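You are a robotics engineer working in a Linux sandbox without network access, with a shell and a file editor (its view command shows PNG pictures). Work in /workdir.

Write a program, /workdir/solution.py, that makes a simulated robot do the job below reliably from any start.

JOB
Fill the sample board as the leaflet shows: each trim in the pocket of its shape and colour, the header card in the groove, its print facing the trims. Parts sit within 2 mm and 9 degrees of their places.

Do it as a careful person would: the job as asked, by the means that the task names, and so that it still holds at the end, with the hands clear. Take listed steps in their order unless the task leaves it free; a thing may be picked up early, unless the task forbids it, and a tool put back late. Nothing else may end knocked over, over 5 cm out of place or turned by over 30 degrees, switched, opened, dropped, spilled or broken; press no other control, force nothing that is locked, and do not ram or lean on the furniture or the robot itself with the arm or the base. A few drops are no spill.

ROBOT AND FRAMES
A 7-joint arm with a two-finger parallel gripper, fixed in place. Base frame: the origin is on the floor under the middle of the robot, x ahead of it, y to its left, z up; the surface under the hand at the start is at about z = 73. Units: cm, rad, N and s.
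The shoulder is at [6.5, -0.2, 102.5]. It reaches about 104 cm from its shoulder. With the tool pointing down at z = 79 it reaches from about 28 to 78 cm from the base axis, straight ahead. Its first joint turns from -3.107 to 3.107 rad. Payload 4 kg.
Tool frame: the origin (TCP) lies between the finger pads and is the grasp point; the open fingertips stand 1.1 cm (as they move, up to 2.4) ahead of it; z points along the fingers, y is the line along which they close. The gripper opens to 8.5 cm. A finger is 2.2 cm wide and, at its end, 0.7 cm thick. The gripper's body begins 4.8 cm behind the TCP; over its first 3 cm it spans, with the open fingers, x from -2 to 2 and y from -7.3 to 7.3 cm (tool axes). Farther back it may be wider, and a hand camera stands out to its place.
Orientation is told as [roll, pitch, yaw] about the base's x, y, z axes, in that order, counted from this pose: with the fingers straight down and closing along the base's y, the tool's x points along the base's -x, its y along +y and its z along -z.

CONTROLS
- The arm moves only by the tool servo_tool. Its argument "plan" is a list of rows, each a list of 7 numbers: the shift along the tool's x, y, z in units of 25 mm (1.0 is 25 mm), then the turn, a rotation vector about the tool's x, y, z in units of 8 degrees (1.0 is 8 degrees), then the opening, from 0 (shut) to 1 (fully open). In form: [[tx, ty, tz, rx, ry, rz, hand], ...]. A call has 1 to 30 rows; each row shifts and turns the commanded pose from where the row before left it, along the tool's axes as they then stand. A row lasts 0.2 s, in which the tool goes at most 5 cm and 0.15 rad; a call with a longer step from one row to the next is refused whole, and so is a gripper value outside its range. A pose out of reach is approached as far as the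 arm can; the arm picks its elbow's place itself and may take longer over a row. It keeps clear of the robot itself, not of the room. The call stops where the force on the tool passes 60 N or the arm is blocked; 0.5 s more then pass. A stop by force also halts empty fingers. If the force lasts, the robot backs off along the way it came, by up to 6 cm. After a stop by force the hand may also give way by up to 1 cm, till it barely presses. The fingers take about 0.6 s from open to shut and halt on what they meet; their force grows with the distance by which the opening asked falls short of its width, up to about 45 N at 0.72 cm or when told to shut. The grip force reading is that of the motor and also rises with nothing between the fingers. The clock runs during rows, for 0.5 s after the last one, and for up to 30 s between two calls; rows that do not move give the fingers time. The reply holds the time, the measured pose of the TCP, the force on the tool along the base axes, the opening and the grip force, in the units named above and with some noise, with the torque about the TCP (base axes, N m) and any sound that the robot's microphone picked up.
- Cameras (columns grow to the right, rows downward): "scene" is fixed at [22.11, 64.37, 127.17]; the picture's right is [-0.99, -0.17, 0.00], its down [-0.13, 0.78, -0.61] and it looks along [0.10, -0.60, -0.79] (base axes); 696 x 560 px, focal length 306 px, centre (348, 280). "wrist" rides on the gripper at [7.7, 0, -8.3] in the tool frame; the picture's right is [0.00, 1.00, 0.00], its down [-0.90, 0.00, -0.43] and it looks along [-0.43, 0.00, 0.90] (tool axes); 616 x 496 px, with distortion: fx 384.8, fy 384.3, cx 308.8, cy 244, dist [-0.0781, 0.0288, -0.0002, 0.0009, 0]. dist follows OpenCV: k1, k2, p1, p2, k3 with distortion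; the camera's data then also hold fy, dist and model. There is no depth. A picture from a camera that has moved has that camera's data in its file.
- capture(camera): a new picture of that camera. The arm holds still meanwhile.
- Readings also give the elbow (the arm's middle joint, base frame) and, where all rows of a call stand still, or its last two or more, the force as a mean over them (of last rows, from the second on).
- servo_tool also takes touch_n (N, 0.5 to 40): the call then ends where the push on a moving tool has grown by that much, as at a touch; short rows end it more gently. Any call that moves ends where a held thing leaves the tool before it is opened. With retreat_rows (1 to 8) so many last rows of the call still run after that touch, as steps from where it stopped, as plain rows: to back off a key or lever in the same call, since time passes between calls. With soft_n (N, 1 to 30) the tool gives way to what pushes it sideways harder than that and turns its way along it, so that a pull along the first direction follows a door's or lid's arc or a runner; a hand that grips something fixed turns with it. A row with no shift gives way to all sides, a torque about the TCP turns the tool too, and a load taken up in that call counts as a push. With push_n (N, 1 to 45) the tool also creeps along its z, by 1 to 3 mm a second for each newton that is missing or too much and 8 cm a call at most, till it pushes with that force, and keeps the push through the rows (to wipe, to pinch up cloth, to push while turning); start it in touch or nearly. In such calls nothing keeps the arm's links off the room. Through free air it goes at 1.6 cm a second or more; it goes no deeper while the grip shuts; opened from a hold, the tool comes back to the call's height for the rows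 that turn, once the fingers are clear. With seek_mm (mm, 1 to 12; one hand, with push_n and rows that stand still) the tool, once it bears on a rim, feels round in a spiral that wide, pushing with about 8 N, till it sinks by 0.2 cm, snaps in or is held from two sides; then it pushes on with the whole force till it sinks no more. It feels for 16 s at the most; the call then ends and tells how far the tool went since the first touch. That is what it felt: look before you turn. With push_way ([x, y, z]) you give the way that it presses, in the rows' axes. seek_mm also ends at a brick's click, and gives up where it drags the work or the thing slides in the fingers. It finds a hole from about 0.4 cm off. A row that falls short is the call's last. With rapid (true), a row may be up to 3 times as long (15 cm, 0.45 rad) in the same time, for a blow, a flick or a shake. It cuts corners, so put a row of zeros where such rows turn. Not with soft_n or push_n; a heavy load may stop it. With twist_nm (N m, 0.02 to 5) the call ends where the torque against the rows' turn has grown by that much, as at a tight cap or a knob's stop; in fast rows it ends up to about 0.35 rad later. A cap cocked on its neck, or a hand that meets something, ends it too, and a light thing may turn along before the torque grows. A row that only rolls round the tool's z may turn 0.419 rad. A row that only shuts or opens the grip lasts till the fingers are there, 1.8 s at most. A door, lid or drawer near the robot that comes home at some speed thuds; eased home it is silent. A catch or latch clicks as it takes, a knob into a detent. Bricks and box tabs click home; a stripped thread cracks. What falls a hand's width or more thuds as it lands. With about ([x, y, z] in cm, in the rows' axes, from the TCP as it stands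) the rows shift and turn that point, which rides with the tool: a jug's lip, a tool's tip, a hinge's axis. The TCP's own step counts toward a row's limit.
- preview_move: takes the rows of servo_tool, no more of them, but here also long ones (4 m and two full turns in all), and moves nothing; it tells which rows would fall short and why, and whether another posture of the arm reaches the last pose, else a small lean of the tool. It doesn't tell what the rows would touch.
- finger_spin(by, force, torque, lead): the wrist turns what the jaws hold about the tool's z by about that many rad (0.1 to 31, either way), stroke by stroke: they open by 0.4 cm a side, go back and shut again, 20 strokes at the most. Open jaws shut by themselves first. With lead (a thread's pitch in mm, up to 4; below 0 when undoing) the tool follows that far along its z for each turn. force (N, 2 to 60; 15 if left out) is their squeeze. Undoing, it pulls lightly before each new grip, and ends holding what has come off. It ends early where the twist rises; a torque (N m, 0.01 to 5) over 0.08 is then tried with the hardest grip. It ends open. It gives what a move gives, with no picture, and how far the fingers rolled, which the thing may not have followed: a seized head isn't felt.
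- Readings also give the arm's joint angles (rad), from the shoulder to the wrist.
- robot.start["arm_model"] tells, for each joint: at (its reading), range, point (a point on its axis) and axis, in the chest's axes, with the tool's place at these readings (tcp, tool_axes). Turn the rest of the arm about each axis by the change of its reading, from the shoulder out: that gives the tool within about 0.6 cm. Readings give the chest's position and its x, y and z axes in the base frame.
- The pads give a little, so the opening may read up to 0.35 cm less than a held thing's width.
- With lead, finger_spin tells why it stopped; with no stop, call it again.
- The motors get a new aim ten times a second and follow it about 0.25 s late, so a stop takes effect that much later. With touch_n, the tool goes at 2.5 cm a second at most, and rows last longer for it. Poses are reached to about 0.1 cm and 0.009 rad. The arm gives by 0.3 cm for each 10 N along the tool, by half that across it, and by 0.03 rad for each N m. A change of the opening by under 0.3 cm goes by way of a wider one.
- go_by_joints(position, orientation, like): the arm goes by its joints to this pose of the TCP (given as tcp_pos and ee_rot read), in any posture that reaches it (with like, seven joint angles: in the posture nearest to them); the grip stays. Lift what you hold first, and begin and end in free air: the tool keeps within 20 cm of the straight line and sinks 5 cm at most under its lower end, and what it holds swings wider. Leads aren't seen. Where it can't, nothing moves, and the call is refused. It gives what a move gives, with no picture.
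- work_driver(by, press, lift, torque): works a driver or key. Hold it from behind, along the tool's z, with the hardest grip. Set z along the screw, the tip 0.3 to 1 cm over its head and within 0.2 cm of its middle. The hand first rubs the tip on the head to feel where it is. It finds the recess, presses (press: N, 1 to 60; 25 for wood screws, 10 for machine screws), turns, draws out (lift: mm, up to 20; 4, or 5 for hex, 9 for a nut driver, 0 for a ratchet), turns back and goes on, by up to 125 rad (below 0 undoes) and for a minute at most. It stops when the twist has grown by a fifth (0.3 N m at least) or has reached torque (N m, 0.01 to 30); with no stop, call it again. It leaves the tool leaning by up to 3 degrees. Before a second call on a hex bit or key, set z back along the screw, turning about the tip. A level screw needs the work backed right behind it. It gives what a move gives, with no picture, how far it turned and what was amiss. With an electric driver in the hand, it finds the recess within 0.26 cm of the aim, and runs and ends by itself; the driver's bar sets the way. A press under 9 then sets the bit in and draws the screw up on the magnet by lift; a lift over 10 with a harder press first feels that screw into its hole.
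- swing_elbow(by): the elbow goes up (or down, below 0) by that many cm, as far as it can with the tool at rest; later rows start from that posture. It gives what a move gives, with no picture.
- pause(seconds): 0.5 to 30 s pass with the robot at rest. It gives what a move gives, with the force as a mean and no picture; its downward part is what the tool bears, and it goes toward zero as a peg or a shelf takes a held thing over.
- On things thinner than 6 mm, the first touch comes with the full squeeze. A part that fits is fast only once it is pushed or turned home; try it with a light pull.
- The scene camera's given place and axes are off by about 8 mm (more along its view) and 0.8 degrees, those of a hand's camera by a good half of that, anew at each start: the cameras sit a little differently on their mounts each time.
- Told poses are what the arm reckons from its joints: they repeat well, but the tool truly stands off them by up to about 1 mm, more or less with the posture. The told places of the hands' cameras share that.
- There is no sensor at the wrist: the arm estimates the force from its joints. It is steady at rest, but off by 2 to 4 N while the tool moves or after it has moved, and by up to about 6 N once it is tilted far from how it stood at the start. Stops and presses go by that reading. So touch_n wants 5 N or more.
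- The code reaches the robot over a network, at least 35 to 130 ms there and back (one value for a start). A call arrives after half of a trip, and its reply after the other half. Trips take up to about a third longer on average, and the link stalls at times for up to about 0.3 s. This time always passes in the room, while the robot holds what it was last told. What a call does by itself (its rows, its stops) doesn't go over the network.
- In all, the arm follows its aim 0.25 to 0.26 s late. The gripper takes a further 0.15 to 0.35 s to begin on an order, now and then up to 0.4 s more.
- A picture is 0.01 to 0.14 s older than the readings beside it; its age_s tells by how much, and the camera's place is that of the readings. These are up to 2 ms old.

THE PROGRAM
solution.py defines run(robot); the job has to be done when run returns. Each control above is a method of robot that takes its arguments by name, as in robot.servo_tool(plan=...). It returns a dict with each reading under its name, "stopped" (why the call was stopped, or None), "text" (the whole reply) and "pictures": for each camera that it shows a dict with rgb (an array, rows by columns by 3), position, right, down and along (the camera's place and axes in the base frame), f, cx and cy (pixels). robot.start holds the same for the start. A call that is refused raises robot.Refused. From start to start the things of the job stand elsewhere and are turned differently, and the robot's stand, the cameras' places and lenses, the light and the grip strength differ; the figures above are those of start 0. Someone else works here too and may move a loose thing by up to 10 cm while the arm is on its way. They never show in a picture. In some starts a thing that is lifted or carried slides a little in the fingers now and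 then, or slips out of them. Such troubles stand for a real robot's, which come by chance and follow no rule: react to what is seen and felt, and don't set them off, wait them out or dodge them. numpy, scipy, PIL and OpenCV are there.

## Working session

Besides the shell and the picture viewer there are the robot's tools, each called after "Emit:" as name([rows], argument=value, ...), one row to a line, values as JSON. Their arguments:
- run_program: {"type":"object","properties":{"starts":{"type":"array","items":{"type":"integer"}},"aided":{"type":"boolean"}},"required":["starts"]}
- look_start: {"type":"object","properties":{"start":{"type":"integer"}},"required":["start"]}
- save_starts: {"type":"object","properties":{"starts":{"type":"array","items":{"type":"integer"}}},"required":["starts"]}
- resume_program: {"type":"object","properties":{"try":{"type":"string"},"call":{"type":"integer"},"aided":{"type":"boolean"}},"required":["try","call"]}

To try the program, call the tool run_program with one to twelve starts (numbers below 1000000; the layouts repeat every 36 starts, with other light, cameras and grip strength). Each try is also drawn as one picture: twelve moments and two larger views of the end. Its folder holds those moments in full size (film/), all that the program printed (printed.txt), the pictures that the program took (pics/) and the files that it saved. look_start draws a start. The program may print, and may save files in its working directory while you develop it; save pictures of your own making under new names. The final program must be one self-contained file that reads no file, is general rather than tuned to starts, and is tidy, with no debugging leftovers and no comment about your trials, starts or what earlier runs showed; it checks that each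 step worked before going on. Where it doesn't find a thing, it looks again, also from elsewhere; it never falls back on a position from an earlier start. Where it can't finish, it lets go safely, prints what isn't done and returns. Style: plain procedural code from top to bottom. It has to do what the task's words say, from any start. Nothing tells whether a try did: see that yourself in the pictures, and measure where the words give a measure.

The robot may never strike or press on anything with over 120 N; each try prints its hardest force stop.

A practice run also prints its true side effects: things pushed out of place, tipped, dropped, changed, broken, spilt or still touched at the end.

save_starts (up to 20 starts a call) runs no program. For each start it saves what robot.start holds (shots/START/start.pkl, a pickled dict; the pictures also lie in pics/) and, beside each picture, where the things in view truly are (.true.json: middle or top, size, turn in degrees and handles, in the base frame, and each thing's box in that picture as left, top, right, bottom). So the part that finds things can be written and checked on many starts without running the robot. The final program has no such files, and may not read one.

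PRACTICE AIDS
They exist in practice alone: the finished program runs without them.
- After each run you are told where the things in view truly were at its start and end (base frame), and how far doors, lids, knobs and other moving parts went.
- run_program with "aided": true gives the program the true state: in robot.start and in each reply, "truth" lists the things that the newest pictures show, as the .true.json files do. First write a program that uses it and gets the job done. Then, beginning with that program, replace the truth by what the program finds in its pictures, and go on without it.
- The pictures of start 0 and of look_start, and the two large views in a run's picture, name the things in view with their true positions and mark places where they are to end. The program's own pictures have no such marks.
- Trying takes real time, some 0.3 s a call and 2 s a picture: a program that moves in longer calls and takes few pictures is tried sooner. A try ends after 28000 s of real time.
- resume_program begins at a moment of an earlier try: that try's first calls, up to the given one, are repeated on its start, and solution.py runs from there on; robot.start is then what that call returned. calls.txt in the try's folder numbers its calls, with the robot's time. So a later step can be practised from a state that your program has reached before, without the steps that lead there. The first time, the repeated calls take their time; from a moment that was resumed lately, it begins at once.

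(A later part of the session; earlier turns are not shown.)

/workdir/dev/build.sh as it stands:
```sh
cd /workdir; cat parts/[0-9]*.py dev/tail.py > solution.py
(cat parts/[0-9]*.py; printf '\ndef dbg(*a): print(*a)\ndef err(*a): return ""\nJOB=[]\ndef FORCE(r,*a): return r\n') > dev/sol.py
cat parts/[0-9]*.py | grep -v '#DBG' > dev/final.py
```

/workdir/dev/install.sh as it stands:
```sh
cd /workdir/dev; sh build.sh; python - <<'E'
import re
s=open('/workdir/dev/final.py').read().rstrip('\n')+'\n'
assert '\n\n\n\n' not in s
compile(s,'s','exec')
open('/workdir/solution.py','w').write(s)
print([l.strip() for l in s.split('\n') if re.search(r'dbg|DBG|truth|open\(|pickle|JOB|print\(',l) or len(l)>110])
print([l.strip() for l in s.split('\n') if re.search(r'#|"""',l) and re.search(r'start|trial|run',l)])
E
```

Emit:
run_program(starts=[748,35,401,737,744,34], aided=true)

```text
start 748: the program ran to its end; ended at 234 s after 105 calls; force stops 0; side effects: none; picture: runs/036_start748/film.png
truly, at the start (base frame, cm): red buckle middle [67.0, 32.7, 73.6], turned -51.0 degrees; yellow buckle middle [7.6, 43.2, 73.6], turned -65.0 degrees; green buckle middle [19.1, 46.2, 74.0], turned 10.0 degrees; blue buckle middle [47.2, 23.7, 74.0], turned -160.0 degrees; red bell end middle [53.0, 39.3, 74.0], turned 134.0 degrees; blue bell end middle [49.0, 14.2, 74.4], turned 10.0 degrees; red twin lock middle [16.3, 38.8, 74.3], turned -24.0 degrees; yellow twin lock middle [31.0, 61.7, 74.7], turned -142.0 degrees; green twin lock middle [27.1, 27.9, 74.3], turned -112.0 degrees; blue twin lock middle [69.2, 27.8, 74.3], turned 21.0 degrees; red drum lock middle [36.0, 16.5, 74.4], turned -73.0 degrees; yellow drum lock middle [19.9, 35.6,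 74.4], turned -57.0 degrees; green drum lock middle [54.5, 15.2, 74.4], turned -40.0 degrees; blue drum lock middle [56.9, 43.0, 74.4], turned 96.0 degrees; header card middle [45.9, 49.1, 76.5], turned -51.0 degrees; black trim tray middle [52.2, 24.2, 73.5], turned -45.0 degrees
truly, at the end (base frame, cm): red buckle middle [67.0, 32.7, 73.6], turned -51.0 degrees; yellow buckle middle [7.6, 43.2, 73.6], turned -65.0 degrees; green buckle middle [19.1, 46.2, 74.0], turned 10.0 degrees; blue buckle middle [47.2, 23.7, 74.0], turned -160.0 degrees; red bell end middle [53.0, 39.3, 74.0], turned 134.0 degrees; blue bell end middle [49.0, 14.2, 74.4], turned 10.0 degrees; red twin lock middle [16.3, 38.8, 74.3], turned -24.0 degrees; yellow twin lock middle [31.0, 61.7, 74.7], turned -142.0 degrees; green twin lock middle [27.1, 27.9, 74.3], turned -112.0 degrees; blue twin lock middle [69.2, 27.8, 74.3], turned 21.0 degrees; red drum lock middle [36.0, 16.5, 74.4], turned -73.0 degrees; yellow drum lock middle [19.9, 35.6, 74.4], turned -57.0 degrees; green drum lock middle [54.5, 15.2, 74.4], turned -40.0 degrees; blue drum lock middle [56.9, 43.0, 74.4], turned 96.0 degrees; header card middle [42.2, 43.6, 77.1], turned -45.0 degrees; sample board middle [36.3, 37.7, 74.2], turned -45.0 degrees
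placed [-0.027 -0.018  0.001] foot 0.031 seated True tries 1
  pushed [ 0.034  0.254 -0.006] foot 0.032 seated False tries 1
  after [ 0.054 -0.031 -0.   ] foot 0.054 seated True tries 2
  pushed [ 0.043 -0.246 -0.013] foot 0.04 seated False tries 1
  after [ 0.04  -0.003 -0.001] foot 0.037 seated True tries 2

start 35: the program ran to its end; ended at 319 s after 133 calls; force stops 0; side effects: none; picture: runs/036_start35/film.png
truly, at the start (base frame, cm): red buckle middle [45.6, -25.7, 74.0], turned 79.0 degrees; yellow buckle middle [47.1, 16.8, 74.0], turned 1.0 degrees; green buckle middle [34.0, 20.9, 73.6], turned 59.0 degrees; blue buckle middle [63.9, -19.8, 73.6], turned -106.0 degrees; red bell end middle [48.4, -21.0, 74.4], turned 52.0 degrees; yellow bell end middle [30.4, 9.6, 74.0], turned 75.0 degrees; green bell end middle [42.3, 14.9, 74.4], turned 112.0 degrees; blue bell end middle [29.7, -13.6, 74.0], turned -85.0 degrees; red twin lock middle [34.5, 29.5, 74.3], turned 57.0 degrees; yellow twin lock middle [44.0, 25.4, 73.6], turned -150.0 degrees; green twin lock middle [64.4, 7.7, 74.3], turned 111.0 degrees; blue twin lock middle [38.5, -21.4, 74.7], turned 1.0 degrees; red drum lock middle [31.5, 1.7, 74.4], turned 170.0 degrees; yellow drum lock middle [40.9, 28.7, 74.4], turned -34.0 degrees; green drum lock middle [69.5, -31.7, 74.4], turned -28.0 degrees; blue drum lock middle [30.9, -24.5, 74.4], turned -40.0 degrees
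truly, at the end (base frame, cm): red buckle middle [45.6, -25.7, 74.0], turned 79.0 degrees; yellow buckle middle [47.1, 16.8, 74.0], turned 1.0 degrees; green buckle middle [34.0, 20.9, 73.6], turned 59.0 degrees; blue buckle middle [63.9, -19.8, 73.6], turned -106.0 degrees; red bell end middle [48.4, -21.0, 74.4], turned 52.0 degrees; yellow bell end middle [30.4, 9.6, 74.0], turned 75.0 degrees; green bell end middle [42.3, 14.9, 74.4], turned 112.0 degrees; red twin lock middle [34.5, 29.5, 74.3], turned 57.0 degrees; yellow twin lock middle [44.0, 25.4, 73.6], turned -150.0 degrees; green twin lock middle [64.4, 7.7, 74.3], turned 111.0 degrees; blue twin lock middle [38.5, -21.4, 74.7], turned 1.0 degrees; red drum lock middle [31.5, 1.7, 74.4], turned 170.0 degrees; yellow drum lock middle [40.9, 28.7, 74.4], turned -34.0 degrees; green drum lock middle [69.5, -31.7, 74.4], turned -28.0 degrees; blue drum lock middle [30.9, -24.5, 74.4], turned -40.0 degrees; header card middle [55.6, -4.1, 77.1], turned -90.0 degrees
placed [ 0.063 -0.006 -0.011] foot 0.06 seated True tries 1
  pushed [ 0.027  0.262 -0.013] foot 0.024 seated False tries 1
  after [ 0.053  0.003 -0.01 ] foot 0.052 seated True tries 2
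  pushed [ 0.08  -0.268 -0.016] foot 0.08 seated False tries 1
  after [ 0.021 -0.009 -0.009] foot 0.018 seated True tries 2

start 401: the program ran to its end; ended at 217 s after 99 calls; force stops 0; side effects: none; picture: runs/036_start401/film.png
truly, at the start (base frame, cm): red buckle middle [60.0, 4.8, 73.6], turned 128.0 degrees; yellow buckle middle [40.8, 27.8, 73.6], turned 162.0 degrees; green buckle middle [44.3, 70.9, 73.6], turned 69.0 degrees; blue buckle middle [69.7, 20.7, 74.0], turned 49.0 degrees; red bell end middle [74.5, 29.9, 74.4], turned 141.0 degrees; green bell end middle [38.1, 23.2, 74.0], turned 45.0 degrees; blue bell end middle [54.8, 12.0, 74.0], turned -179.0 degrees; red twin lock middle [26.3, 37.1, 74.3], turned -94.0 degrees; yellow twin lock middle [26.8, 53.9, 74.3], turned -67.0 degrees; green twin lock middle [43.3, 52.9, 74.7], turned 10.0 degrees; blue twin lock middle [46.3, 21.8, 74.3], turned 61.0 degrees; red drum lock middle [64.9, 12.5, 74.8], turned 162.0 degrees; yellow drum lock middle [24.5, 45.2, 74.4], turned 3.0 degrees; green drum lock middle [47.7, 16.1, 74.4], turned -7.0 degrees; blue drum lock middle [80.8, 29.5, 74.4], turned 107.0 degrees; header card middle [66.3, 41.9, 76.5], turned -44.0 degrees
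truly, at the end (base frame, cm): red buckle middle [60.0, 4.8, 73.6], turned 128.0 degrees; yellow buckle middle [40.8, 27.8, 73.6], turned 162.0 degrees; green buckle middle [44.3, 70.9, 73.6], turned 69.0 degrees; blue buckle middle [69.7, 20.7, 74.0], turned 49.0 degrees; red bell end middle [74.5, 29.9, 74.4], turned 141.0 degrees; yellow bell end middle [44.2, 57.9, 74.4], turned -14.0 degrees; red twin lock middle [26.3, 37.1, 74.3], turned -94.0 degrees; yellow twin lock middle [26.8, 53.9, 74.3], turned -67.0 degrees; green twin lock middle [43.3, 52.9, 74.7], turned 10.0 degrees; blue twin lock middle [46.3, 21.8, 74.3], turned 61.0 degrees; red drum lock middle [64.9, 12.5, 74.8], turned 162.0 degrees; yellow drum lock middle [24.5, 45.2, 74.4], turned 3.0 degrees; green drum lock middle [47.7, 16.1, 74.4], turned -7.0 degrees; blue drum lock middle [80.8, 29.5, 74.4], turned 107.0 degrees; header card middle [59.8, 40.1, 77.1], turned -45.0 degrees; sample board middle [53.9, 34.2, 74.2], turned -45.0 degrees
placed [ 0.039 -0.018 -0.004] foot 0.041 seated True tries 1
  pushed [ 0.041  0.241 -0.01 ] foot 0.043 seated False tries 1
  after [ 0.073 -0.034 -0.004] foot 0.078 seated True tries 2
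  pushed [ 0.012 -0.294 -0.018] foot 0.013 seated False tries 1
  after [ 0.072 -0.03  -0.007] foot 0.073 seated True tries 2

start 737: the program ran to its end; ended at 229 s after 102 calls; force stops 0; side effects: none; picture: runs/036_start737/film.png
truly, at the start (base frame, cm): red buckle middle [70.1, 15.3, 73.6], turned 99.0 degrees; yellow buckle middle [30.5, 60.5, 73.6], turned 62.0 degrees; green buckle middle [33.2, 75.5, 73.6], turned 11.0 degrees; blue buckle middle [31.0, 32.8, 73.6], turned -139.0 degrees; red bell end middle [59.4, 15.1, 74.4], turned 131.0 degrees; yellow bell end middle [34.9, 43.1, 74.0], turned 140.0 degrees; green bell end middle [61.5, 51.8, 74.0], turned -52.0 degrees; blue bell end middle [31.3, 15.8, 74.0], turned 177.0 degrees; red twin lock middle [32.1, 50.7, 74.3], turned -79.0 degrees; yellow twin lock middle [27.7, 66.2, 74.3], turned 156.0 degrees; green twin lock middle [60.8, 60.4, 74.7], turned 158.0 degrees; blue twin lock middle [49.9, 10.7, 74.3], turned 165.0 degrees; red drum lock middle [28.3, 25.6, 74.4], turned 150.0 degrees; yellow drum lock middle [55.5, 56.7, 74.8], turned 92.0 degrees; green drum lock middle [54.3, 19.3, 74.8], turned 44.0 degrees; blue drum lock middle [64.1, 25.5, 74.4], turned -139.0 degrees
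truly, at the end (base frame, cm): red buckle middle [70.1, 15.3, 73.6], turned 99.0 degrees; yellow buckle middle [30.5, 60.5, 73.6], turned 62.0 degrees; green buckle middle [33.2, 75.5, 73.6], turned 11.0 degrees; blue buckle middle [31.0, 32.8, 73.6], turned -139.0 degrees; red bell end middle [59.4, 15.1, 74.4], turned 131.0 degrees; yellow bell end middle [34.9, 43.1, 74.0], turned 140.0 degrees; green bell end middle [61.5, 51.8, 74.0], turned -52.0 degrees; blue bell end middle [31.3, 15.8, 74.0], turned 177.0 degrees; red twin lock middle [32.1, 50.7, 74.3], turned -79.0 degrees; yellow twin lock middle [27.7, 66.2, 74.3], turned 156.0 degrees; green twin lock middle [60.8, 60.4, 74.7], turned 158.0 degrees; blue twin lock middle [49.9, 10.7, 74.3], turned 165.0 degrees; red drum lock middle [28.3, 25.6, 74.4], turned 150.0 degrees; yellow drum lock middle [55.5, 56.7, 74.8], turned 92.0 degrees; green drum lock middle [54.3, 19.3, 74.8], turned 44.0 degrees; blue drum lock middle [64.1, 25.5, 74.4], turned -139.0 degrees
placed [-0.047 -0.01   0.002] foot 0.045 seated True tries 1
  pushed [-0.005  0.231 -0.004] foot 0.006 seated False tries 1
  after [-0.042 -0.039 -0.002] foot 0.041 seated True tries 2
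  pushed [-0.05  -0.227 -0.012] foot 0.048 seated False tries 1
  after [-0.001 -0.033 -0.002] foot 0.002 seated True tries 2

start 744: the program ran to its end; ended at 241 s after 108 calls; force stops 0; side effects: none; picture: runs/036_start744/film.png
truly, at the start (base frame, cm): red buckle middle [53.8, -42.5, 74.0], turned 3.0 degrees; yellow buckle middle [47.8, 6.3, 74.0], turned 176.0 degrees; green buckle middle [36.8, 14.0, 73.6], turned -148.0 degrees; blue buckle middle [31.9, -34.6, 73.6], turned 37.0 degrees; red bell end middle [60.3, -34.7, 74.4], turned 28.0 degrees; yellow bell end middle [42.8, -0.8, 74.4], turned -39.0 degrees; blue bell end middle [42.8, -41.4, 74.4], turned -89.0 degrees; red twin lock middle [66.0, -2.2, 74.3], turned -131.0 degrees; yellow twin lock middle [50.0, -2.3, 74.7], turned -77.0 degrees; green twin lock middle [55.5, 9.6, 74.3], turned 136.0 degrees; blue twin lock middle [31.4, -49.3, 74.3], turned 123.0 degrees; red drum lock middle [68.4, -44.9, 74.4], turned -87.0 degrees; yellow drum lock middle [34.0, -8.7, 74.4], turned 150.0 degrees; green drum lock middle [46.9, -43.3, 74.8], turned -138.0 degrees; blue drum lock middle [33.5, -22.6, 74.4], turned -174.0 degrees; header card middle [61.9, -16.0, 76.5], turned -87.0 degrees
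truly, at the end (base frame, cm): red buckle middle [53.8, -42.5, 74.0], turned 3.0 degrees; yellow buckle middle [47.8, 6.3, 74.0], turned 176.0 degrees; green buckle middle [36.8, 14.0, 73.6], turned -148.0 degrees; blue buckle middle [31.9, -34.6, 73.6], turned 37.0 degrees; red bell end middle [60.3, -34.7, 74.4], turned 28.0 degrees; yellow bell end middle [42.8, -0.8, 74.4], turned -39.0 degrees; green bell end middle [65.8, 1.9, 74.0], turned -135.0 degrees; blue bell end middle [42.8, -41.4, 74.4], turned -89.0 degrees; red twin lock middle [66.0, -2.2, 74.3], turned -131.0 degrees; yellow twin lock middle [50.0, -2.3, 74.7], turned -77.0 degrees; green twin lock middle [55.5, 9.6, 74.3], turned 136.0 degrees; blue twin lock middle [31.4, -49.3, 74.3], turned 123.0 degrees; red drum lock middle [68.4, -44.9, 74.4], turned -87.0 degrees; yellow drum lock middle [34.0, -8.7, 74.4], turned 150.0 degrees; green drum lock middle [46.9, -43.3, 74.8], turned -138.0 degrees; blue drum lock middle [33.5, -22.6, 74.4], turned -174.0 degrees
placed [-0.073 -0.031 -0.002] foot 0.075 seated True tries 1
  pushed [-0.025  0.258 -0.008] foot 0.022 seated False tries 1
  after [-0.091 -0.011 -0.002] foot 0.095 seated True tries 2
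  pushed [-0.056 -0.259 -0.016] foot 0.056 seated False tries 1
  after [-0.039  0.01  -0.   ] foot 0.039 seated True tries 3

start 34: the program ran to its end; ended at 224 s after 99 calls; force stops 0; side effects: none; picture: runs/036_start34/film.png
truly, at the start (base frame, cm): red buckle middle [47.5, 10.5, 73.6], turned 107.0 degrees; yellow buckle middle [43.1, 62.9, 73.6], turned 170.0 degrees; green buckle middle [50.2, 47.8, 74.0], turned -56.0 degrees; blue buckle middle [71.2, 16.3, 74.0], turned -103.0 degrees; red bell end middle [60.7, -6.2, 74.0], turned -107.0 degrees; yellow bell end middle [24.1, 45.3, 74.0], turned -40.0 degrees; green bell end middle [54.9, 43.4, 74.0], turned 64.0 degrees; blue bell end middle [79.9, 26.5, 74.0], turned 168.0 degrees; red twin lock middle [37.0, 17.2, 74.3], turned 57.0 degrees; yellow twin lock middle [58.5, 46.7, 74.3], turned 120.0 degrees; green twin lock middle [27.5, 31.5, 74.3], turned -172.0 degrees; blue twin lock middle [84.9, 20.9, 74.3], turned -46.0 degrees; red drum lock middle [41.5, 18.7, 74.4], turned 44.0 degrees; yellow drum lock middle [32.8, 46.4, 74.4], turned 38.0 degrees; green drum lock middle [59.0, 2.4, 74.4], turned 51.0 degrees; blue drum lock middle [75.9, 30.6, 74.4], turned -116.0 degrees
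truly, at the end (base frame, cm): red buckle middle [47.5, 10.5, 73.6], turned 107.0 degrees; yellow buckle middle [43.1, 62.9, 73.6], turned 170.0 degrees; green buckle middle [50.2, 47.8, 74.0], turned -56.0 degrees; blue buckle middle [71.2, 16.3, 74.0], turned -103.0 degrees; green bell end middle [54.9, 43.4, 74.0], turned 64.0 degrees; blue bell end middle [79.9, 26.5, 74.0], turned 168.0 degrees; red twin lock middle [37.0, 17.2, 74.3], turned 57.0 degrees; yellow twin lock middle [58.5, 46.7, 74.3], turned 120.0 degrees; green twin lock middle [27.5, 31.5, 74.3], turned -172.0 degrees; blue twin lock middle [84.9, 20.9, 74.3], turned -46.0 degrees; red drum lock middle [41.5, 18.7, 74.4], turned 44.0 degrees; yellow drum lock middle [32.8, 46.4, 74.4], turned 38.0 degrees; blue drum lock middle [75.9, 30.6, 74.4], turned -116.0 degrees; header card middle [59.8, 33.0, 77.1], turned -45.0 degrees; sample board middle [54.0, 27.1, 74.2], turned -45.0 degrees; card holder middle [64.8, 37.1, 73.9], turned -50.0 degrees
placed [-0.025 -0.002 -0.001] foot 0.024 seated True tries 1
  pushed [-0.012  0.226 -0.007] foot 0.007 seated False tries 1
  after [-0.034  0.002  0.001] foot 0.025 seated True tries 2
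  pushed [-0.033 -0.258 -0.016] foot 0.028 seated False tries 1
  after [-0.002 -0.021 -0.002] foot 0.002 seated True tries 2
```

```bash
cd /workdir && sh dev/install.sh && cp solution.py dev/final_v3.py && diff dev/final_v2.py solution.py; grep -c "lean_report\|DBG\|truth" solution.py; python -c "import solution"
```

```text
['print("The sample board was not found.")', 'print(f"The robot refused a move: {refusal}")', 'print(f"Not done: the {part.colour} {part.kind} is not in its place.")']
['"""A drum lock\'s pose, spun so that its y runs through the dark cord hole in its side.', '"""Poses from start to end, one for each row; spin is the turn about the vertical."""']
1625c1625
<     card.seated = share > 0.5 and (abs(off) < (0.3, 0.18, 0.2)).all()
---
>     card.seated = share > 0.5 and (abs(off) < (0.3, 0.1 if card.tries < 3 else 0.18, 0.2)).all()
1732a1733,1746
> def straighten_card(job, card):
>     """Pinch a card that leans in the groove upright, without lifting it."""
>     card.pose = place_of(job, card)
>     cost, tool, in_hand = card_grip(job, card)
>     job.opening = CARD_OPENING
>     if not (cost < np.inf and travel(job, shifted(tool, HOVER * UP))):
>         return
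>     follow_board(job, look(job))
>     glide(job, shifted(place_of(job, card) @ inverse(in_hand), HOVER * UP))
>     if not feel_down(job, HOVER, 0.3):
>         set_opening(job, 0.0)
>     let_go(job, PICK_PLAY)
> 
> 
1739c1753,1755
<         if pick_up_card(job, card):
---
>         if card.tries < 4 and apart(card.pose, place_of(job, card))[0] < 0.25:
>             straighten_card(job, card)
>         elif pick_up_card(job, card):
0
```

Emit:
run_program(starts=[721,723,726,728,730,734,736,738,741,743,745,749])

```text
start 721: the program ran to its end; ended at 568 s after 317 calls; force stops 0; side effects: none; picture: runs/037_start721/film.png
truly, at the start (base frame, cm): red buckle middle [68.8, 16.9, 74.0], turned -125.0 degrees; yellow buckle middle [50.4, 65.9, 73.6], turned -110.0 degrees; green buckle middle [33.2, 29.7, 73.6], turned 143.0 degrees; blue buckle middle [84.0, 15.2, 73.6], turned -99.0 degrees; red bell end middle [57.0, 2.7, 74.0], turned -112.0 degrees; yellow bell end middle [62.2, 44.1, 74.0], turned 51.0 degrees; green bell end middle [47.1, 14.9, 74.0], turned 101.0 degrees; blue bell end middle [79.0, 26.7, 74.0], turned 24.0 degrees; red twin lock middle [37.6, 17.6, 74.3], turned 79.0 degrees; yellow twin lock middle [21.6, 37.6, 74.3], turned -118.0 degrees; green twin lock middle [26.5, 46.2, 74.3], turned 88.0 degrees; blue twin lock middle [66.9, -6.7, 74.3], turned -111.0 degrees; red drum lock middle [74.6, 14.5, 74.8], turned 19.0 degrees; yellow drum lock middle [41.2, 41.2, 74.8], turned 81.0 degrees; green drum lock middle [65.0, 11.3, 74.8], turned -110.0 degrees; blue drum lock middle [76.2, 8.5, 74.4], turned 101.0 degrees
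truly, at the end (base frame, cm): red buckle middle [43.9, 28.6, 75.0], turned -45.0 degrees; yellow buckle middle [47.7, 24.8, 75.0], turned 135.0 degrees; green buckle middle [51.5, 20.9, 75.0], turned 135.0 degrees; blue buckle middle [55.4, 17.0, 75.0], turned -45.0 degrees; red bell end middle [46.7, 31.4, 75.4], turned -112.0 degrees; yellow bell end middle [50.5, 27.6, 75.4], turned 20.0 degrees; green bell end middle [54.4, 23.7, 75.4], turned 101.0 degrees; blue bell end middle [58.3, 19.9, 75.4], turned 38.0 degrees; red twin lock middle [49.2, 33.8, 75.7], turned 135.0 degrees; yellow twin lock middle [53.0, 30.1, 75.7], turned -46.0 degrees; green twin lock middle [56.8, 26.2, 75.7], turned -45.0 degrees; blue twin lock middle [60.7, 22.4, 75.7], turned -45.0 degrees; red drum lock middle [51.7, 36.3, 75.8], turned -45.0 degrees; yellow drum lock middle [55.5, 32.5, 75.8], turned 135.0 degrees; green drum lock middle [59.4, 28.7, 75.8], turned -44.0 degrees; blue drum lock middle [63.2, 24.9, 75.8], turned 135.0 degrees

start 723: the program ran to its end; ended at 561 s after 301 calls; force stops 0; side effects: none; picture: runs/037_start723/film.png
truly, at the start (base frame, cm): red buckle middle [32.0, -11.8, 73.6], turned -78.0 degrees; yellow buckle middle [30.0, 4.7, 73.6], turned 7.0 degrees; green buckle middle [37.5, 29.3, 73.6], turned -100.0 degrees; blue buckle middle [47.6, -30.2, 74.0], turned 152.0 degrees; red bell end middle [65.7, -28.8, 74.0], turned 54.0 degrees; yellow bell end middle [44.4, 18.4, 74.4], turned -23.0 degrees; green bell end middle [66.2, 22.8, 74.0], turned -177.0 degrees; blue bell end middle [33.5, -31.3, 74.0], turned 51.0 degrees; red twin lock middle [28.1, 13.8, 74.3], turned -2.0 degrees; yellow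 twin lock middle [65.4, 26.6, 74.3], turned 31.0 degrees; green twin lock middle [52.6, 25.2, 74.3], turned 177.0 degrees; blue twin lock middle [29.4, -26.2, 74.3], turned -179.0 degrees; red drum lock middle [40.9, -22.3, 74.8], turned 76.0 degrees; yellow drum lock middle [31.3, 20.0, 74.4], turned -72.0 degrees; green drum lock middle [29.8, -5.2, 74.4], turned -148.0 degrees; blue drum lock middle [38.1, -27.2, 74.8], turned 64.0 degrees
truly, at the end (base frame, cm): red buckle middle [41.2, 4.1, 75.0], turned -91.0 degrees; yellow buckle middle [41.2, -1.3, 75.0], turned 90.0 degrees; green buckle middle [41.2, -6.8, 75.0], turned -90.0 degrees; blue buckle middle [41.2, -12.1, 75.0], turned 90.0 degrees; red bell end middle [45.2, 4.1, 75.4], turned 128.0 degrees; yellow bell end middle [45.3, -1.3, 75.4], turned -23.0 degrees; green bell end middle [45.2, -6.7, 75.4], turned -177.0 degrees; blue bell end middle [45.2, -12.1, 75.4], turned 50.0 degrees; red twin lock middle [48.8, 4.1, 75.7], turned -90.0 degrees; yellow twin lock middle [48.7, -1.4, 75.7], turned -90.0 degrees; green twin lock middle [48.7, -6.8, 75.7], turned -91.0 degrees; blue twin lock middle [48.7, -12.1, 75.7], turned -90.0 degrees; red drum lock middle [52.1, 4.1, 75.8], turned 90.0 degrees; yellow drum lock middle [52.2, -1.4, 75.8], turned -89.0 degrees; green drum lock middle [52.2, -6.7, 75.8], turned -89.0 degrees; blue drum lock middle [52.3, -12.1, 75.8], turned 89.0 degrees

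start 726: the program ran to its end; ended at 600 s after 327 calls; force stops 0; side effects: none; picture: runs/037_start726/film.png
truly, at the start (base frame, cm): red buckle middle [47.7, 9.8, 73.6], turned -15.0 degrees; yellow buckle middle [25.6, 44.8, 74.0], turned -152.0 degrees; green buckle middle [24.1, 31.7, 73.6], turned -5.0 degrees; blue buckle middle [61.4, 22.5, 74.0], turned -111.0 degrees; red bell end middle [64.9, 32.5, 74.4], turned -24.0 degrees; yellow bell end middle [10.3, 49.2, 74.0], turned -99.0 degrees; green bell end middle [20.5, 41.4, 74.0], turned -163.0 degrees; blue bell end middle [52.2, 4.2, 74.0], turned -149.0 degrees; red twin lock middle [16.4, 38.2, 74.3], turned 137.0 degrees; yellow twin lock middle [45.0, 61.0, 74.3], turned 59.0 degrees; green twin lock middle [23.1, 52.3, 74.7], turned -130.0 degrees; blue twin lock middle [58.8, 26.6, 74.7], turned -41.0 degrees; red drum lock middle [73.1, 25.0, 74.4], turned 78.0 degrees; yellow drum lock middle [43.4, 55.4, 74.4], turned 82.0 degrees; green drum lock middle [61.5, 39.3, 74.4], turned -34.0 degrees; blue drum lock middle [69.4, 35.6, 74.4], turned 40.0 degrees
truly, at the end (base frame, cm): red buckle middle [33.3, 39.1, 75.0], turned -45.0 degrees; yellow buckle middle [37.2, 35.2, 75.0], turned 136.0 degrees; green buckle middle [40.9, 31.5, 75.0], turned -45.0 degrees; blue buckle middle [44.8, 27.6, 75.0], turned -45.0 degrees; red bell end middle [36.2, 42.0, 75.4], turned -24.0 degrees; yellow bell end middle [39.9, 38.1, 75.4], turned -99.0 degrees; green bell end middle [43.8, 34.3, 75.4], turned -163.0 degrees; blue bell end middle [47.6, 30.5, 75.4], turned -149.0 degrees; red twin lock middle [38.6, 44.5, 75.7], turned 135.0 degrees; yellow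 twin lock middle [42.5, 40.6, 75.7], turned -45.0 degrees; green twin lock middle [46.2, 36.8, 75.7], turned 135.0 degrees; blue twin lock middle [50.1, 32.9, 75.7], turned -45.0 degrees; red drum lock middle [41.0, 46.9, 75.8], turned 134.0 degrees; yellow drum lock middle [44.9, 43.0, 75.8], turned -48.0 degrees; green drum lock middle [48.8, 39.3, 75.8], turned 138.0 degrees; blue drum lock middle [52.6, 35.5, 75.8], turned -45.0 degrees

start 728: the program ran to its end; ended at 587 s after 314 calls; force stops 0; side effects: none; picture: runs/037_start728/film.png
truly, at the start (base frame, cm): red buckle middle [64.1, 23.6, 74.0], turned 54.0 degrees; yellow buckle middle [26.2, 51.8, 74.0], turned 44.0 degrees; green buckle middle [39.9, 58.8, 73.6], turned 41.0 degrees; blue buckle middle [57.7, 37.5, 73.6], turned 123.0 degrees; red bell end middle [51.5, 21.6, 74.4], turned -159.0 degrees; yellow bell end middle [19.4, 54.5, 74.0], turned -167.0 degrees; green bell end middle [16.0, 33.3, 74.0], turned 81.0 degrees; blue bell end middle [36.7, 18.0, 74.0], turned 158.0 degrees; red twin lock middle [32.2, 49.8, 74.7], turned 161.0 degrees; yellow twin lock middle [31.6, 68.2, 74.3], turned -6.0 degrees; green twin lock middle [10.3, 38.8, 74.3], turned 111.0 degrees; blue twin lock middle [31.0, 21.1, 74.3], turned -108.0 degrees; red drum lock middle [63.8, 35.0, 74.4], turned -123.0 degrees; yellow drum lock middle [24.4, 45.9, 74.8], turned 139.0 degrees; green drum lock middle [27.1, 29.4, 74.4], turned 24.0 degrees; blue drum lock middle [54.2, 13.9, 74.8], turned -125.0 degrees
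truly, at the end (base frame, cm): red buckle middle [29.7, 35.6, 75.0], turned 135.0 degrees; yellow buckle middle [33.7, 31.7, 75.0], turned 135.0 degrees; green buckle middle [37.3, 27.9, 75.0], turned -45.0 degrees; blue buckle middle [41.2, 24.1, 75.0], turned 135.0 degrees; red bell end middle [32.6, 38.5, 75.4], turned -84.0 degrees; yellow bell end middle [36.5, 34.6, 75.4], turned -166.0 degrees; green bell end middle [40.3, 30.8, 75.4], turned 81.0 degrees; blue bell end middle [44.1, 27.0, 75.4], turned 159.0 degrees; red twin lock middle [35.1, 40.9, 75.7], turned 135.0 degrees; yellow twin lock middle [38.9, 37.1, 75.7], turned -44.0 degrees; green twin lock middle [42.8, 33.2, 75.7], turned 135.0 degrees; blue twin lock middle [46.6, 29.4, 75.7], turned -45.0 degrees; red drum lock middle [37.6, 43.4, 75.8], turned -43.0 degrees; yellow drum lock middle [41.4, 39.6, 75.8], turned 136.0 degrees; green drum lock middle [45.3, 35.7, 75.8], turned -48.0 degrees; blue drum lock middle [49.0, 31.9, 75.8], turned -46.0 degrees

start 730: the program ran to its end; ended at 637 s after 350 calls; force stops 0; side effects: none; picture: runs/037_start730/film.png
truly, at the start (base frame, cm): red buckle middle [70.9, 17.8, 73.6], turned -141.0 degrees; yellow buckle middle [33.1, 67.0, 73.6], turned 129.0 degrees; green buckle middle [33.8, 16.8, 73.6], turned 161.0 degrees; blue buckle middle [54.9, 9.2, 74.0], turned 8.0 degrees; red bell end middle [80.5, 29.4, 74.0], turned 150.0 degrees; yellow bell end middle [24.8, 39.5, 74.4], turned -127.0 degrees; red twin lock middle [15.1, 49.4, 74.3], turned 159.0 degrees; yellow twin lock middle [43.2, 55.1, 74.3], turned 23.0 degrees; green twin lock middle [46.6, 51.9, 74.3], turned -170.0 degrees; blue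 twin lock middle [45.9, 0.6, 74.3], turned 171.0 degrees; red drum lock middle [39.6, 12.9, 74.4], turned -110.0 degrees; yellow drum lock middle [37.6, 59.3, 74.4], turned -25.0 degrees; green drum lock middle [64.7, 9.8, 73.9], turned 41.0 degrees; blue drum lock middle [61.5, 6.8, 74.4], turned 129.0 degrees; header card middle [55.2, 39.6, 76.5], turned -35.0 degrees; folded teal t-shirt middle [76.1, 0.0, 76.1], turned -44.0 degrees
truly, at the end (base frame, cm): red buckle middle [33.3, 32.1, 75.0], turned -45.0 degrees; yellow buckle middle [37.2, 28.3, 75.0], turned 135.0 degrees; green buckle middle [40.9, 24.4, 75.0], turned 135.0 degrees; blue buckle middle [44.8, 20.6, 75.0], turned -46.0 degrees; red bell end middle [36.1, 34.8, 75.4], turned 150.0 degrees; yellow bell end middle [40.0, 31.1, 75.4], turned -127.0 degrees; green bell end middle [43.8, 27.2, 75.4], turned 159.0 degrees; blue bell end middle [47.7, 23.4, 75.4], turned -139.0 degrees; red twin lock middle [38.6, 37.4, 75.7], turned 135.0 degrees; yellow twin lock middle [42.4, 33.5, 75.7], turned -45.0 degrees; green twin lock middle [46.2, 29.6, 75.7], turned 135.0 degrees; blue twin lock middle [50.1, 25.9, 75.7], turned 135.0 degrees; red drum lock middle [41.1, 39.9, 75.8], turned -45.0 degrees; yellow drum lock middle [44.8, 36.0, 75.8], turned -44.0 degrees; green drum lock middle [48.8, 32.2, 75.8], turned -45.0 degrees; blue drum lock middle [52.6, 28.4, 75.8], turned 134.0 degrees

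start 734: the program ran to its end; ended at 687 s after 362 calls; force stops 0; side effects: none; picture: runs/037_start734/film.png
truly, at the start (base frame, cm): red buckle middle [31.4, -44.1, 73.6], turned -60.0 degrees; yellow buckle middle [46.4, -1.2, 74.0], turned 73.0 degrees; green buckle middle [32.1, -10.6, 73.6], turned -95.0 degrees; blue buckle middle [74.5, -42.3, 73.6], turned -139.0 degrees; red bell end middle [53.8, -49.4, 74.0], turned 64.0 degrees; yellow bell end middle [33.1, -5.1, 74.0], turned 124.0 degrees; green bell end middle [65.0, 12.9, 74.0], turned -163.0 degrees; blue bell end middle [45.1, -38.9, 74.4], turned -150.0 degrees; red twin lock middle [30.7, 7.6, 74.3], turned -16.0 degrees; yellow twin lock middle [64.0, 4.9, 73.6], turned -84.0 degrees; green twin lock middle [62.8, -7.1, 74.3], turned -147.0 degrees; blue twin lock middle [57.3, -41.6, 74.7], turned 78.0 degrees; red drum lock middle [66.9, -42.5, 74.4], turned -94.0 degrees; yellow drum lock middle [31.9, -16.7, 74.4], turned -169.0 degrees; green drum lock middle [46.9, -44.6, 74.8], turned -11.0 degrees; blue drum lock middle [57.9, -48.5, 74.4], turned 117.0 degrees
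truly, at the end (base frame, cm): red buckle middle [41.1, -10.9, 75.0], turned -90.0 degrees; yellow buckle middle [41.2, -16.2, 75.0], turned 90.0 degrees; green buckle middle [41.2, -21.7, 75.0], turned -90.0 degrees; blue buckle middle [41.3, -27.0, 75.0], turned -90.0 degrees; red bell end middle [45.2, -10.9, 75.4], turned 108.0 degrees; yellow bell end middle [45.2, -16.3, 75.4], turned 169.0 degrees; green bell end middle [45.2, -21.7, 75.4], turned -163.0 degrees; blue bell end middle [45.2, -27.1, 75.4], turned -150.0 degrees; red twin lock middle [48.6, -10.9, 75.7], turned -90.0 degrees; yellow twin lock middle [48.7, -16.3, 75.7], turned 90.0 degrees; green twin lock middle [48.8, -21.7, 75.7], turned -90.0 degrees; blue twin lock middle [48.7, -27.1, 75.7], turned 90.0 degrees; red drum lock middle [52.2, -10.8, 75.8], turned -90.0 degrees; yellow drum lock middle [52.2, -16.3, 75.8], turned -90.0 degrees; green drum lock middle [52.2, -21.7, 75.8], turned 91.0 degrees; blue drum lock middle [52.2, -27.1, 75.8], turned 90.0 degrees

start 736: the program ran to its end; ended at 538 s after 298 calls; force stops 0; side effects: none; picture: runs/037_start736/film.png
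truly, at the start (base frame, cm): red buckle middle [38.9, 11.7, 73.6], turned 85.0 degrees; yellow buckle middle [29.4, 20.4, 73.6], turned 86.0 degrees; green buckle middle [20.5, 48.8, 74.0], turned 31.0 degrees; blue buckle middle [62.3, 22.1, 74.0], turned 20.0 degrees; red bell end middle [26.5, 29.1, 74.0], turned 52.0 degrees; yellow bell end middle [21.3, 41.5, 74.4], turned 164.0 degrees; green bell end middle [27.3, 46.8, 74.4], turned -4.0 degrees; blue bell end middle [35.6, 19.7, 74.0], turned -39.0 degrees; red twin lock middle [23.3, 53.3, 74.7], turned 156.0 degrees; yellow twin lock middle [18.0, 29.5, 74.3], turned -131.0 degrees; green twin lock middle [40.8, 57.6, 74.3], turned 38.0 degrees; blue twin lock middle [22.1, 27.2, 74.3], turned -144.0 degrees; red drum lock middle [48.7, 1.7, 74.4], turned -113.0 degrees; yellow drum lock middle [15.3, 37.8, 74.4], turned 17.0 degrees; green drum lock middle [65.7, 34.0, 74.4], turned -106.0 degrees; blue drum lock middle [58.0, 10.2, 74.4], turned -134.0 degrees
truly, at the end (base frame, cm): red buckle middle [29.8, 35.6, 75.0], turned 135.0 degrees; yellow buckle middle [33.6, 31.8, 75.0], turned 135.0 degrees; green buckle middle [37.4, 27.9, 75.0], turned -45.0 degrees; blue buckle middle [41.2, 24.1, 75.0], turned -45.0 degrees; red bell end middle [32.6, 38.4, 75.4], turned 51.0 degrees; yellow bell end middle [36.4, 34.7, 75.4], turned 164.0 degrees; green bell end middle [40.3, 30.8, 75.4], turned -64.0 degrees; blue bell end middle [44.1, 27.0, 75.4], turned -38.0 degrees; red twin lock middle [35.1, 41.0, 75.7], turned 135.0 degrees; yellow twin lock middle [38.9, 37.1, 75.7], turned 135.0 degrees; green twin lock middle [42.7, 33.2, 75.7], turned -45.0 degrees; blue twin lock middle [46.6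, 29.4, 75.7], turned 135.0 degrees; red drum lock middle [37.5, 43.4, 75.8], turned -45.0 degrees; yellow drum lock middle [41.4, 39.5, 75.8], turned -45.0 degrees; green drum lock middle [45.2, 35.7, 75.8], turned -44.0 degrees; blue drum lock middle [49.0, 31.9, 75.8], turned -45.0 degrees

start 738: the program ran to its end; ended at 682 s after 376 calls; force stops 0; side effects: none; picture: runs/037_start738/film.png
truly, at the start (base frame, cm): red buckle middle [54.2, -38.5, 74.0], turned 86.0 degrees; yellow buckle middle [55.0, 5.5, 74.0], turned -44.0 degrees; green buckle middle [29.5, 3.7, 73.6], turned -169.0 degrees; blue buckle middle [66.2, -41.2, 73.6], turned 148.0 degrees; red bell end middle [55.9, -44.2, 74.0], turned -119.0 degrees; yellow bell end middle [71.5, 13.7, 74.0], turned -163.0 degrees; green bell end middle [64.3, 1.1, 74.0], turned 163.0 degrees; blue bell end middle [42.1, -30.6, 74.4], turned -141.0 degrees; red twin lock middle [42.6, 19.6, 74.3], turned 179.0 degrees; yellow twin lock middle [43.4, 10.7, 74.7], turned -111.0 degrees; green twin lock middle [66.6, 16.2, 74.3], turned 83.0 degrees; blue twin lock middle [29.7, -37.9, 74.3], turned 71.0 degrees; red drum lock middle [32.8, -13.5, 74.4], turned 123.0 degrees; yellow drum lock middle [29.8, 14.0, 74.4], turned 105.0 degrees; green drum lock middle [49.5, -35.5, 74.8], turned 40.0 degrees; blue drum lock middle [48.6, -39.8, 74.8], turned -158.0 degrees
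truly, at the end (base frame, cm): red buckle middle [41.2, -5.9, 75.0], turned 90.0 degrees; yellow buckle middle [41.2, -11.3, 75.0], turned -90.0 degrees; green buckle middle [41.2, -16.7, 75.0], turned 90.0 degrees; blue buckle middle [41.2, -22.1, 75.0], turned 90.0 degrees; red bell end middle [45.2, -5.9, 75.4], turned -59.0 degrees; yellow bell end middle [45.3, -11.3, 75.4], turned 167.0 degrees; green bell end middle [45.3, -16.7, 75.4], turned 162.0 degrees; blue bell end middle [45.2, -22.1, 75.4], turned -51.0 degrees; red twin lock middle [48.7, -5.9, 75.7], turned -90.0 degrees; yellow twin lock middle [48.7, -11.3, 75.7], turned -91.0 degrees; green twin lock middle [48.7, -16.7, 75.7], turned 90.0 degrees; blue twin lock middle [48.7, -22.2, 75.7], turned 90.0 degrees; red drum lock middle [52.2, -5.9, 75.8], turned 89.0 degrees; yellow drum lock middle [52.3, -11.2, 75.8], turned 90.0 degrees; green drum lock middle [52.2, -16.8, 75.8], turned 90.0 degrees; blue drum lock middle [52.2, -22.1, 75.8], turned -90.0 degrees

start 741: the program ran to its end; ended at 552 s after 317 calls; force stops 0; side effects: none; picture: runs/037_start741/film.png
truly, at the start (base frame, cm): red buckle middle [85.6, 30.1, 73.6], turned -42.0 degrees; yellow buckle middle [34.0, 24.0, 73.6], turned -119.0 degrees; green buckle middle [38.9, 46.7, 74.0], turned 168.0 degrees; blue buckle middle [80.0, 26.1, 73.6], turned 163.0 degrees; red bell end middle [59.4, -2.0, 74.0], turned 152.0 degrees; green bell end middle [34.2, 42.0, 74.4], turned -115.0 degrees; red twin lock middle [24.9, 35.6, 74.3], turned 44.0 degrees; yellow twin lock middle [28.1, 49.4, 74.3], turned -56.0 degrees; blue twin lock middle [68.4, 6.7, 74.3], turned 22.0 degrees; red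 drum lock middle [49.3, 9.9, 74.4], turned 161.0 degrees; yellow drum lock middle [42.4, 12.9, 74.4], turned 111.0 degrees; green drum lock middle [39.4, 20.9, 74.4], turned 73.0 degrees; blue drum lock middle [60.7, 6.9, 74.8], turned 100.0 degrees; header card middle [59.0, 41.8, 76.5], turned -42.0 degrees; sample board middle [50.4, 30.6, 74.2], turned -45.0 degrees; black trim tray middle [65.3, 16.8, 73.5], turned -44.0 degrees
truly, at the end (base frame, cm): red buckle middle [40.4, 32.0, 75.0], turned -45.0 degrees; yellow buckle middle [44.1, 28.2, 75.0], turned 134.0 degrees; green buckle middle [48.0, 24.5, 75.0], turned 135.0 degrees; blue buckle middle [51.8, 20.7, 75.0], turned 135.0 degrees; red bell end middle [43.2, 34.9, 75.4], turned 152.0 degrees; yellow bell end middle [47.1, 31.1, 75.4], turned 118.0 degrees; green bell end middle [50.8, 27.3, 75.4], turned -116.0 degrees; blue bell end middle [54.7, 23.4, 75.4], turned -95.0 degrees; red twin lock middle [45.6, 37.4, 75.7], turned -45.0 degrees; yellow twin lock middle [49.4, 33.6, 75.7], turned -45.0 degrees; green twin lock middle [53.2, 29.8, 75.7], turned 135.0 degrees; blue twin lock middle [57.2, 25.9, 75.7], turned 135.0 degrees; red drum lock middle [48.1, 39.8, 75.8], turned 135.0 degrees; yellow drum lock middle [52.0, 36.0, 75.8], turned 135.0 degrees; green drum lock middle [55.8, 32.2, 75.8], turned 136.0 degrees; blue drum lock middle [59.6, 28.4, 75.8], turned 135.0 degrees
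truly, parts that move: brown mailer right outer wall turns from 90 (shut) to 0 (open) degrees: -0 at the start, -0 to -0 on the way, -0 at the end

start 743: the program ran to its end; ended at 659 s after 353 calls; force stops 0; side effects: none; picture: runs/037_start743/film.png
truly, at the start (base frame, cm): red buckle middle [62.1, 17.4, 74.0], turned -140.0 degrees; yellow buckle middle [39.5, 64.8, 73.6], turned -76.0 degrees; green buckle middle [24.5, 27.0, 73.6], turned -25.0 degrees; blue buckle middle [75.1, 24.3, 73.6], turned -100.0 degrees; red bell end middle [35.4, 13.3, 74.0], turned -126.0 degrees; yellow bell end middle [33.4, 46.0, 74.4], turned 42.0 degrees; green bell end middle [11.3, 45.8, 74.0], turned 91.0 degrees; blue bell end middle [42.0, 11.6, 74.0], turned -88.0 degrees; red twin lock middle [54.7, 46.2, 74.3], turned -52.0 degrees; yellow twin lock middle [50.0, 50.9, 74.3], turned -40.0 degrees; green twin lock middle [43.3, 55.5, 74.3], turned -123.0 degrees; blue twin lock middle [47.0, 4.6, 74.3], turned 62.0 degrees; red drum lock middle [55.7, 11.3, 74.8], turned 140.0 degrees; yellow drum lock middle [16.1, 51.3, 74.4], turned -176.0 degrees; green drum lock middle [71.6, 17.4, 74.4], turned 21.0 degrees; blue drum lock middle [65.4, 23.2, 74.8], turned -172.0 degrees
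truly, at the end (base frame, cm): red buckle middle [33.3, 32.1, 75.0], turned -45.0 degrees; yellow buckle middle [37.2, 28.2, 75.0], turned 135.0 degrees; green buckle middle [41.0, 24.4, 75.0], turned -45.0 degrees; blue buckle middle [44.8, 20.6, 75.0], turned 135.0 degrees; red bell end middle [36.2, 34.9, 75.4], turned -126.0 degrees; yellow bell end middle [40.0, 31.1, 75.4], turned -19.0 degrees; green bell end middle [43.8, 27.3, 75.4], turned 90.0 degrees; blue bell end middle [47.6, 23.4, 75.4], turned -88.0 degrees; red twin lock middle [38.6, 37.4, 75.7], turned -45.0 degrees; yellow twin lock middle [42.4, 33.6, 75.7], turned -45.0 degrees; green twin lock middle [46.2, 29.7, 75.7], turned 135.0 degrees; blue twin lock middle [50.1, 25.9, 75.7], turned 135.0 degrees; red drum lock middle [41.1, 39.8, 75.8], turned 135.0 degrees; yellow drum lock middle [44.9, 36.0, 75.8], turned -46.0 degrees; green drum lock middle [48.7, 32.2, 75.8], turned 135.0 degrees; blue drum lock middle [52.5, 28.4, 75.8], turned 133.0 degrees

start 745: the program ran to its end; ended at 525 s after 298 calls; force stops 0; side effects: none; picture: runs/037_start745/film.png
truly, at the start (base frame, cm): red buckle middle [47.9, 13.5, 73.6], turned 113.0 degrees; yellow buckle middle [40.2, 45.1, 74.0], turned -4.0 degrees; green buckle middle [15.5, 43.2, 73.6], turned -89.0 degrees; blue buckle middle [50.2, 7.4, 73.6], turned -132.0 degrees; red bell end middle [88.9, 29.3, 74.0], turned -126.0 degrees; yellow bell end middle [22.5, 34.0, 74.0], turned 75.0 degrees; blue bell end middle [84.9, 26.9, 74.0], turned -62.0 degrees; red twin lock middle [37.6, 22.5, 74.3], turned 23.0 degrees; yellow twin lock middle [34.4, 44.1, 74.7], turned 114.0 degrees; green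 twin lock middle [30.7, 38.3, 74.7], turned 119.0 degrees; blue twin lock middle [77.0, 16.0, 74.3], turned -36.0 degrees; red drum lock middle [41.6, 18.6, 74.4], turned -79.0 degrees; yellow drum lock middle [31.8, 25.1, 74.4], turned -180.0 degrees; green drum lock middle [68.4, 8.1, 74.4], turned -165.0 degrees; blue drum lock middle [72.1, 32.7, 74.4], turned 155.0 degrees; header card middle [62.3, 41.1, 76.5], turned -46.0 degrees
truly, at the end (base frame, cm): red buckle middle [40.4, 32.0, 75.0], turned 135.0 degrees; yellow buckle middle [44.2, 28.2, 75.0], turned -45.0 degrees; green buckle middle [48.1, 24.4, 75.0], turned -45.0 degrees; blue buckle middle [51.8, 20.6, 75.0], turned 135.0 degrees; red bell end middle [43.2, 34.9, 75.4], turned 85.0 degrees; yellow bell end middle [47.0, 31.1, 75.4], turned 74.0 degrees; green bell end middle [50.9, 27.3, 75.4], turned 109.0 degrees; blue bell end middle [54.7, 23.4, 75.4], turned -31.0 degrees; red twin lock middle [45.7, 37.3, 75.7], turned -45.0 degrees; yellow twin lock middle [49.5, 33.5, 75.7], turned 135.0 degrees; green twin lock middle [53.3, 29.7, 75.7], turned 134.0 degrees; blue twin lock middle [57.2, 25.9, 75.7], turned -45.0 degrees; red drum lock middle [48.1, 39.8, 75.8], turned -45.0 degrees; yellow drum lock middle [52.0, 36.0, 75.8], turned 134.0 degrees; green drum lock middle [55.8, 32.2, 75.8], turned -45.0 degrees; blue drum lock middle [59.6, 28.3, 75.8], turned 135.0 degrees

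start 749: the program ran to its end; ended at 675 s after 377 calls; force stops 0; side effects: none; picture: runs/037_start749/film.png
truly, at the start (base frame, cm): red buckle middle [72.2, 26.4, 73.6], turned -37.0 degrees; yellow buckle middle [23.2, 28.4, 73.6], turned 128.0 degrees; green buckle middle [51.4, 47.9, 73.6], turned 113.0 degrees; blue buckle middle [63.2, 3.0, 74.0], turned 150.0 degrees; red bell end middle [76.1, 6.9, 74.0], turned 58.0 degrees; yellow bell end middle [32.1, 19.3, 74.0], turned 106.0 degrees; green bell end middle [49.9, 41.5, 74.0], turned -156.0 degrees; blue bell end middle [39.9, 14.4, 74.0], turned -81.0 degrees; red twin lock middle [27.4, 24.3, 74.3], turned 14.0 degrees; yellow twin lock middle [46.4, 58.4, 74.3], turned -79.0 degrees; green twin lock middle [38.9, 8.9, 74.3], turned 17.0 degrees; blue twin lock middle [60.7, 9.8, 74.7], turned -149.0 degrees; red drum lock middle [34.8, 15.2, 74.4], turned -93.0 degrees; yellow drum lock middle [36.4, 51.0, 73.9], turned 45.0 degrees; green drum lock middle [82.2, 12.5, 74.4], turned 110.0 degrees; blue drum lock middle [76.7, 22.6, 74.4], turned 79.0 degrees
truly, at the end (base frame, cm): red buckle middle [40.4, 25.0, 75.0], turned 135.0 degrees; yellow buckle middle [44.2, 21.2, 75.0], turned 135.0 degrees; green buckle middle [48.0, 17.3, 75.0], turned 135.0 degrees; blue buckle middle [51.9, 13.5, 75.0], turned 134.0 degrees; red bell end middle [43.3, 27.8, 75.4], turned 117.0 degrees; yellow bell end middle [47.1, 24.0, 75.4], turned 106.0 degrees; green bell end middle [50.9, 20.2, 75.4], turned 130.0 degrees; blue bell end middle [54.7, 16.4, 75.4], turned -81.0 degrees; red twin lock middle [45.7, 30.3, 75.7], turned -46.0 degrees; yellow twin lock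 middle [49.5, 26.4, 75.7], turned 135.0 degrees; green twin lock middle [53.3, 22.6, 75.7], turned -45.0 degrees; blue twin lock middle [57.2, 18.8, 75.7], turned -45.0 degrees; red drum lock middle [48.2, 32.7, 75.8], turned -43.0 degrees; yellow drum lock middle [51.9, 29.0, 75.8], turned 137.0 degrees; green drum lock middle [55.8, 25.1, 75.8], turned 134.0 degrees; blue drum lock middle [59.7, 21.3, 75.8], turned 134.0 degrees
```

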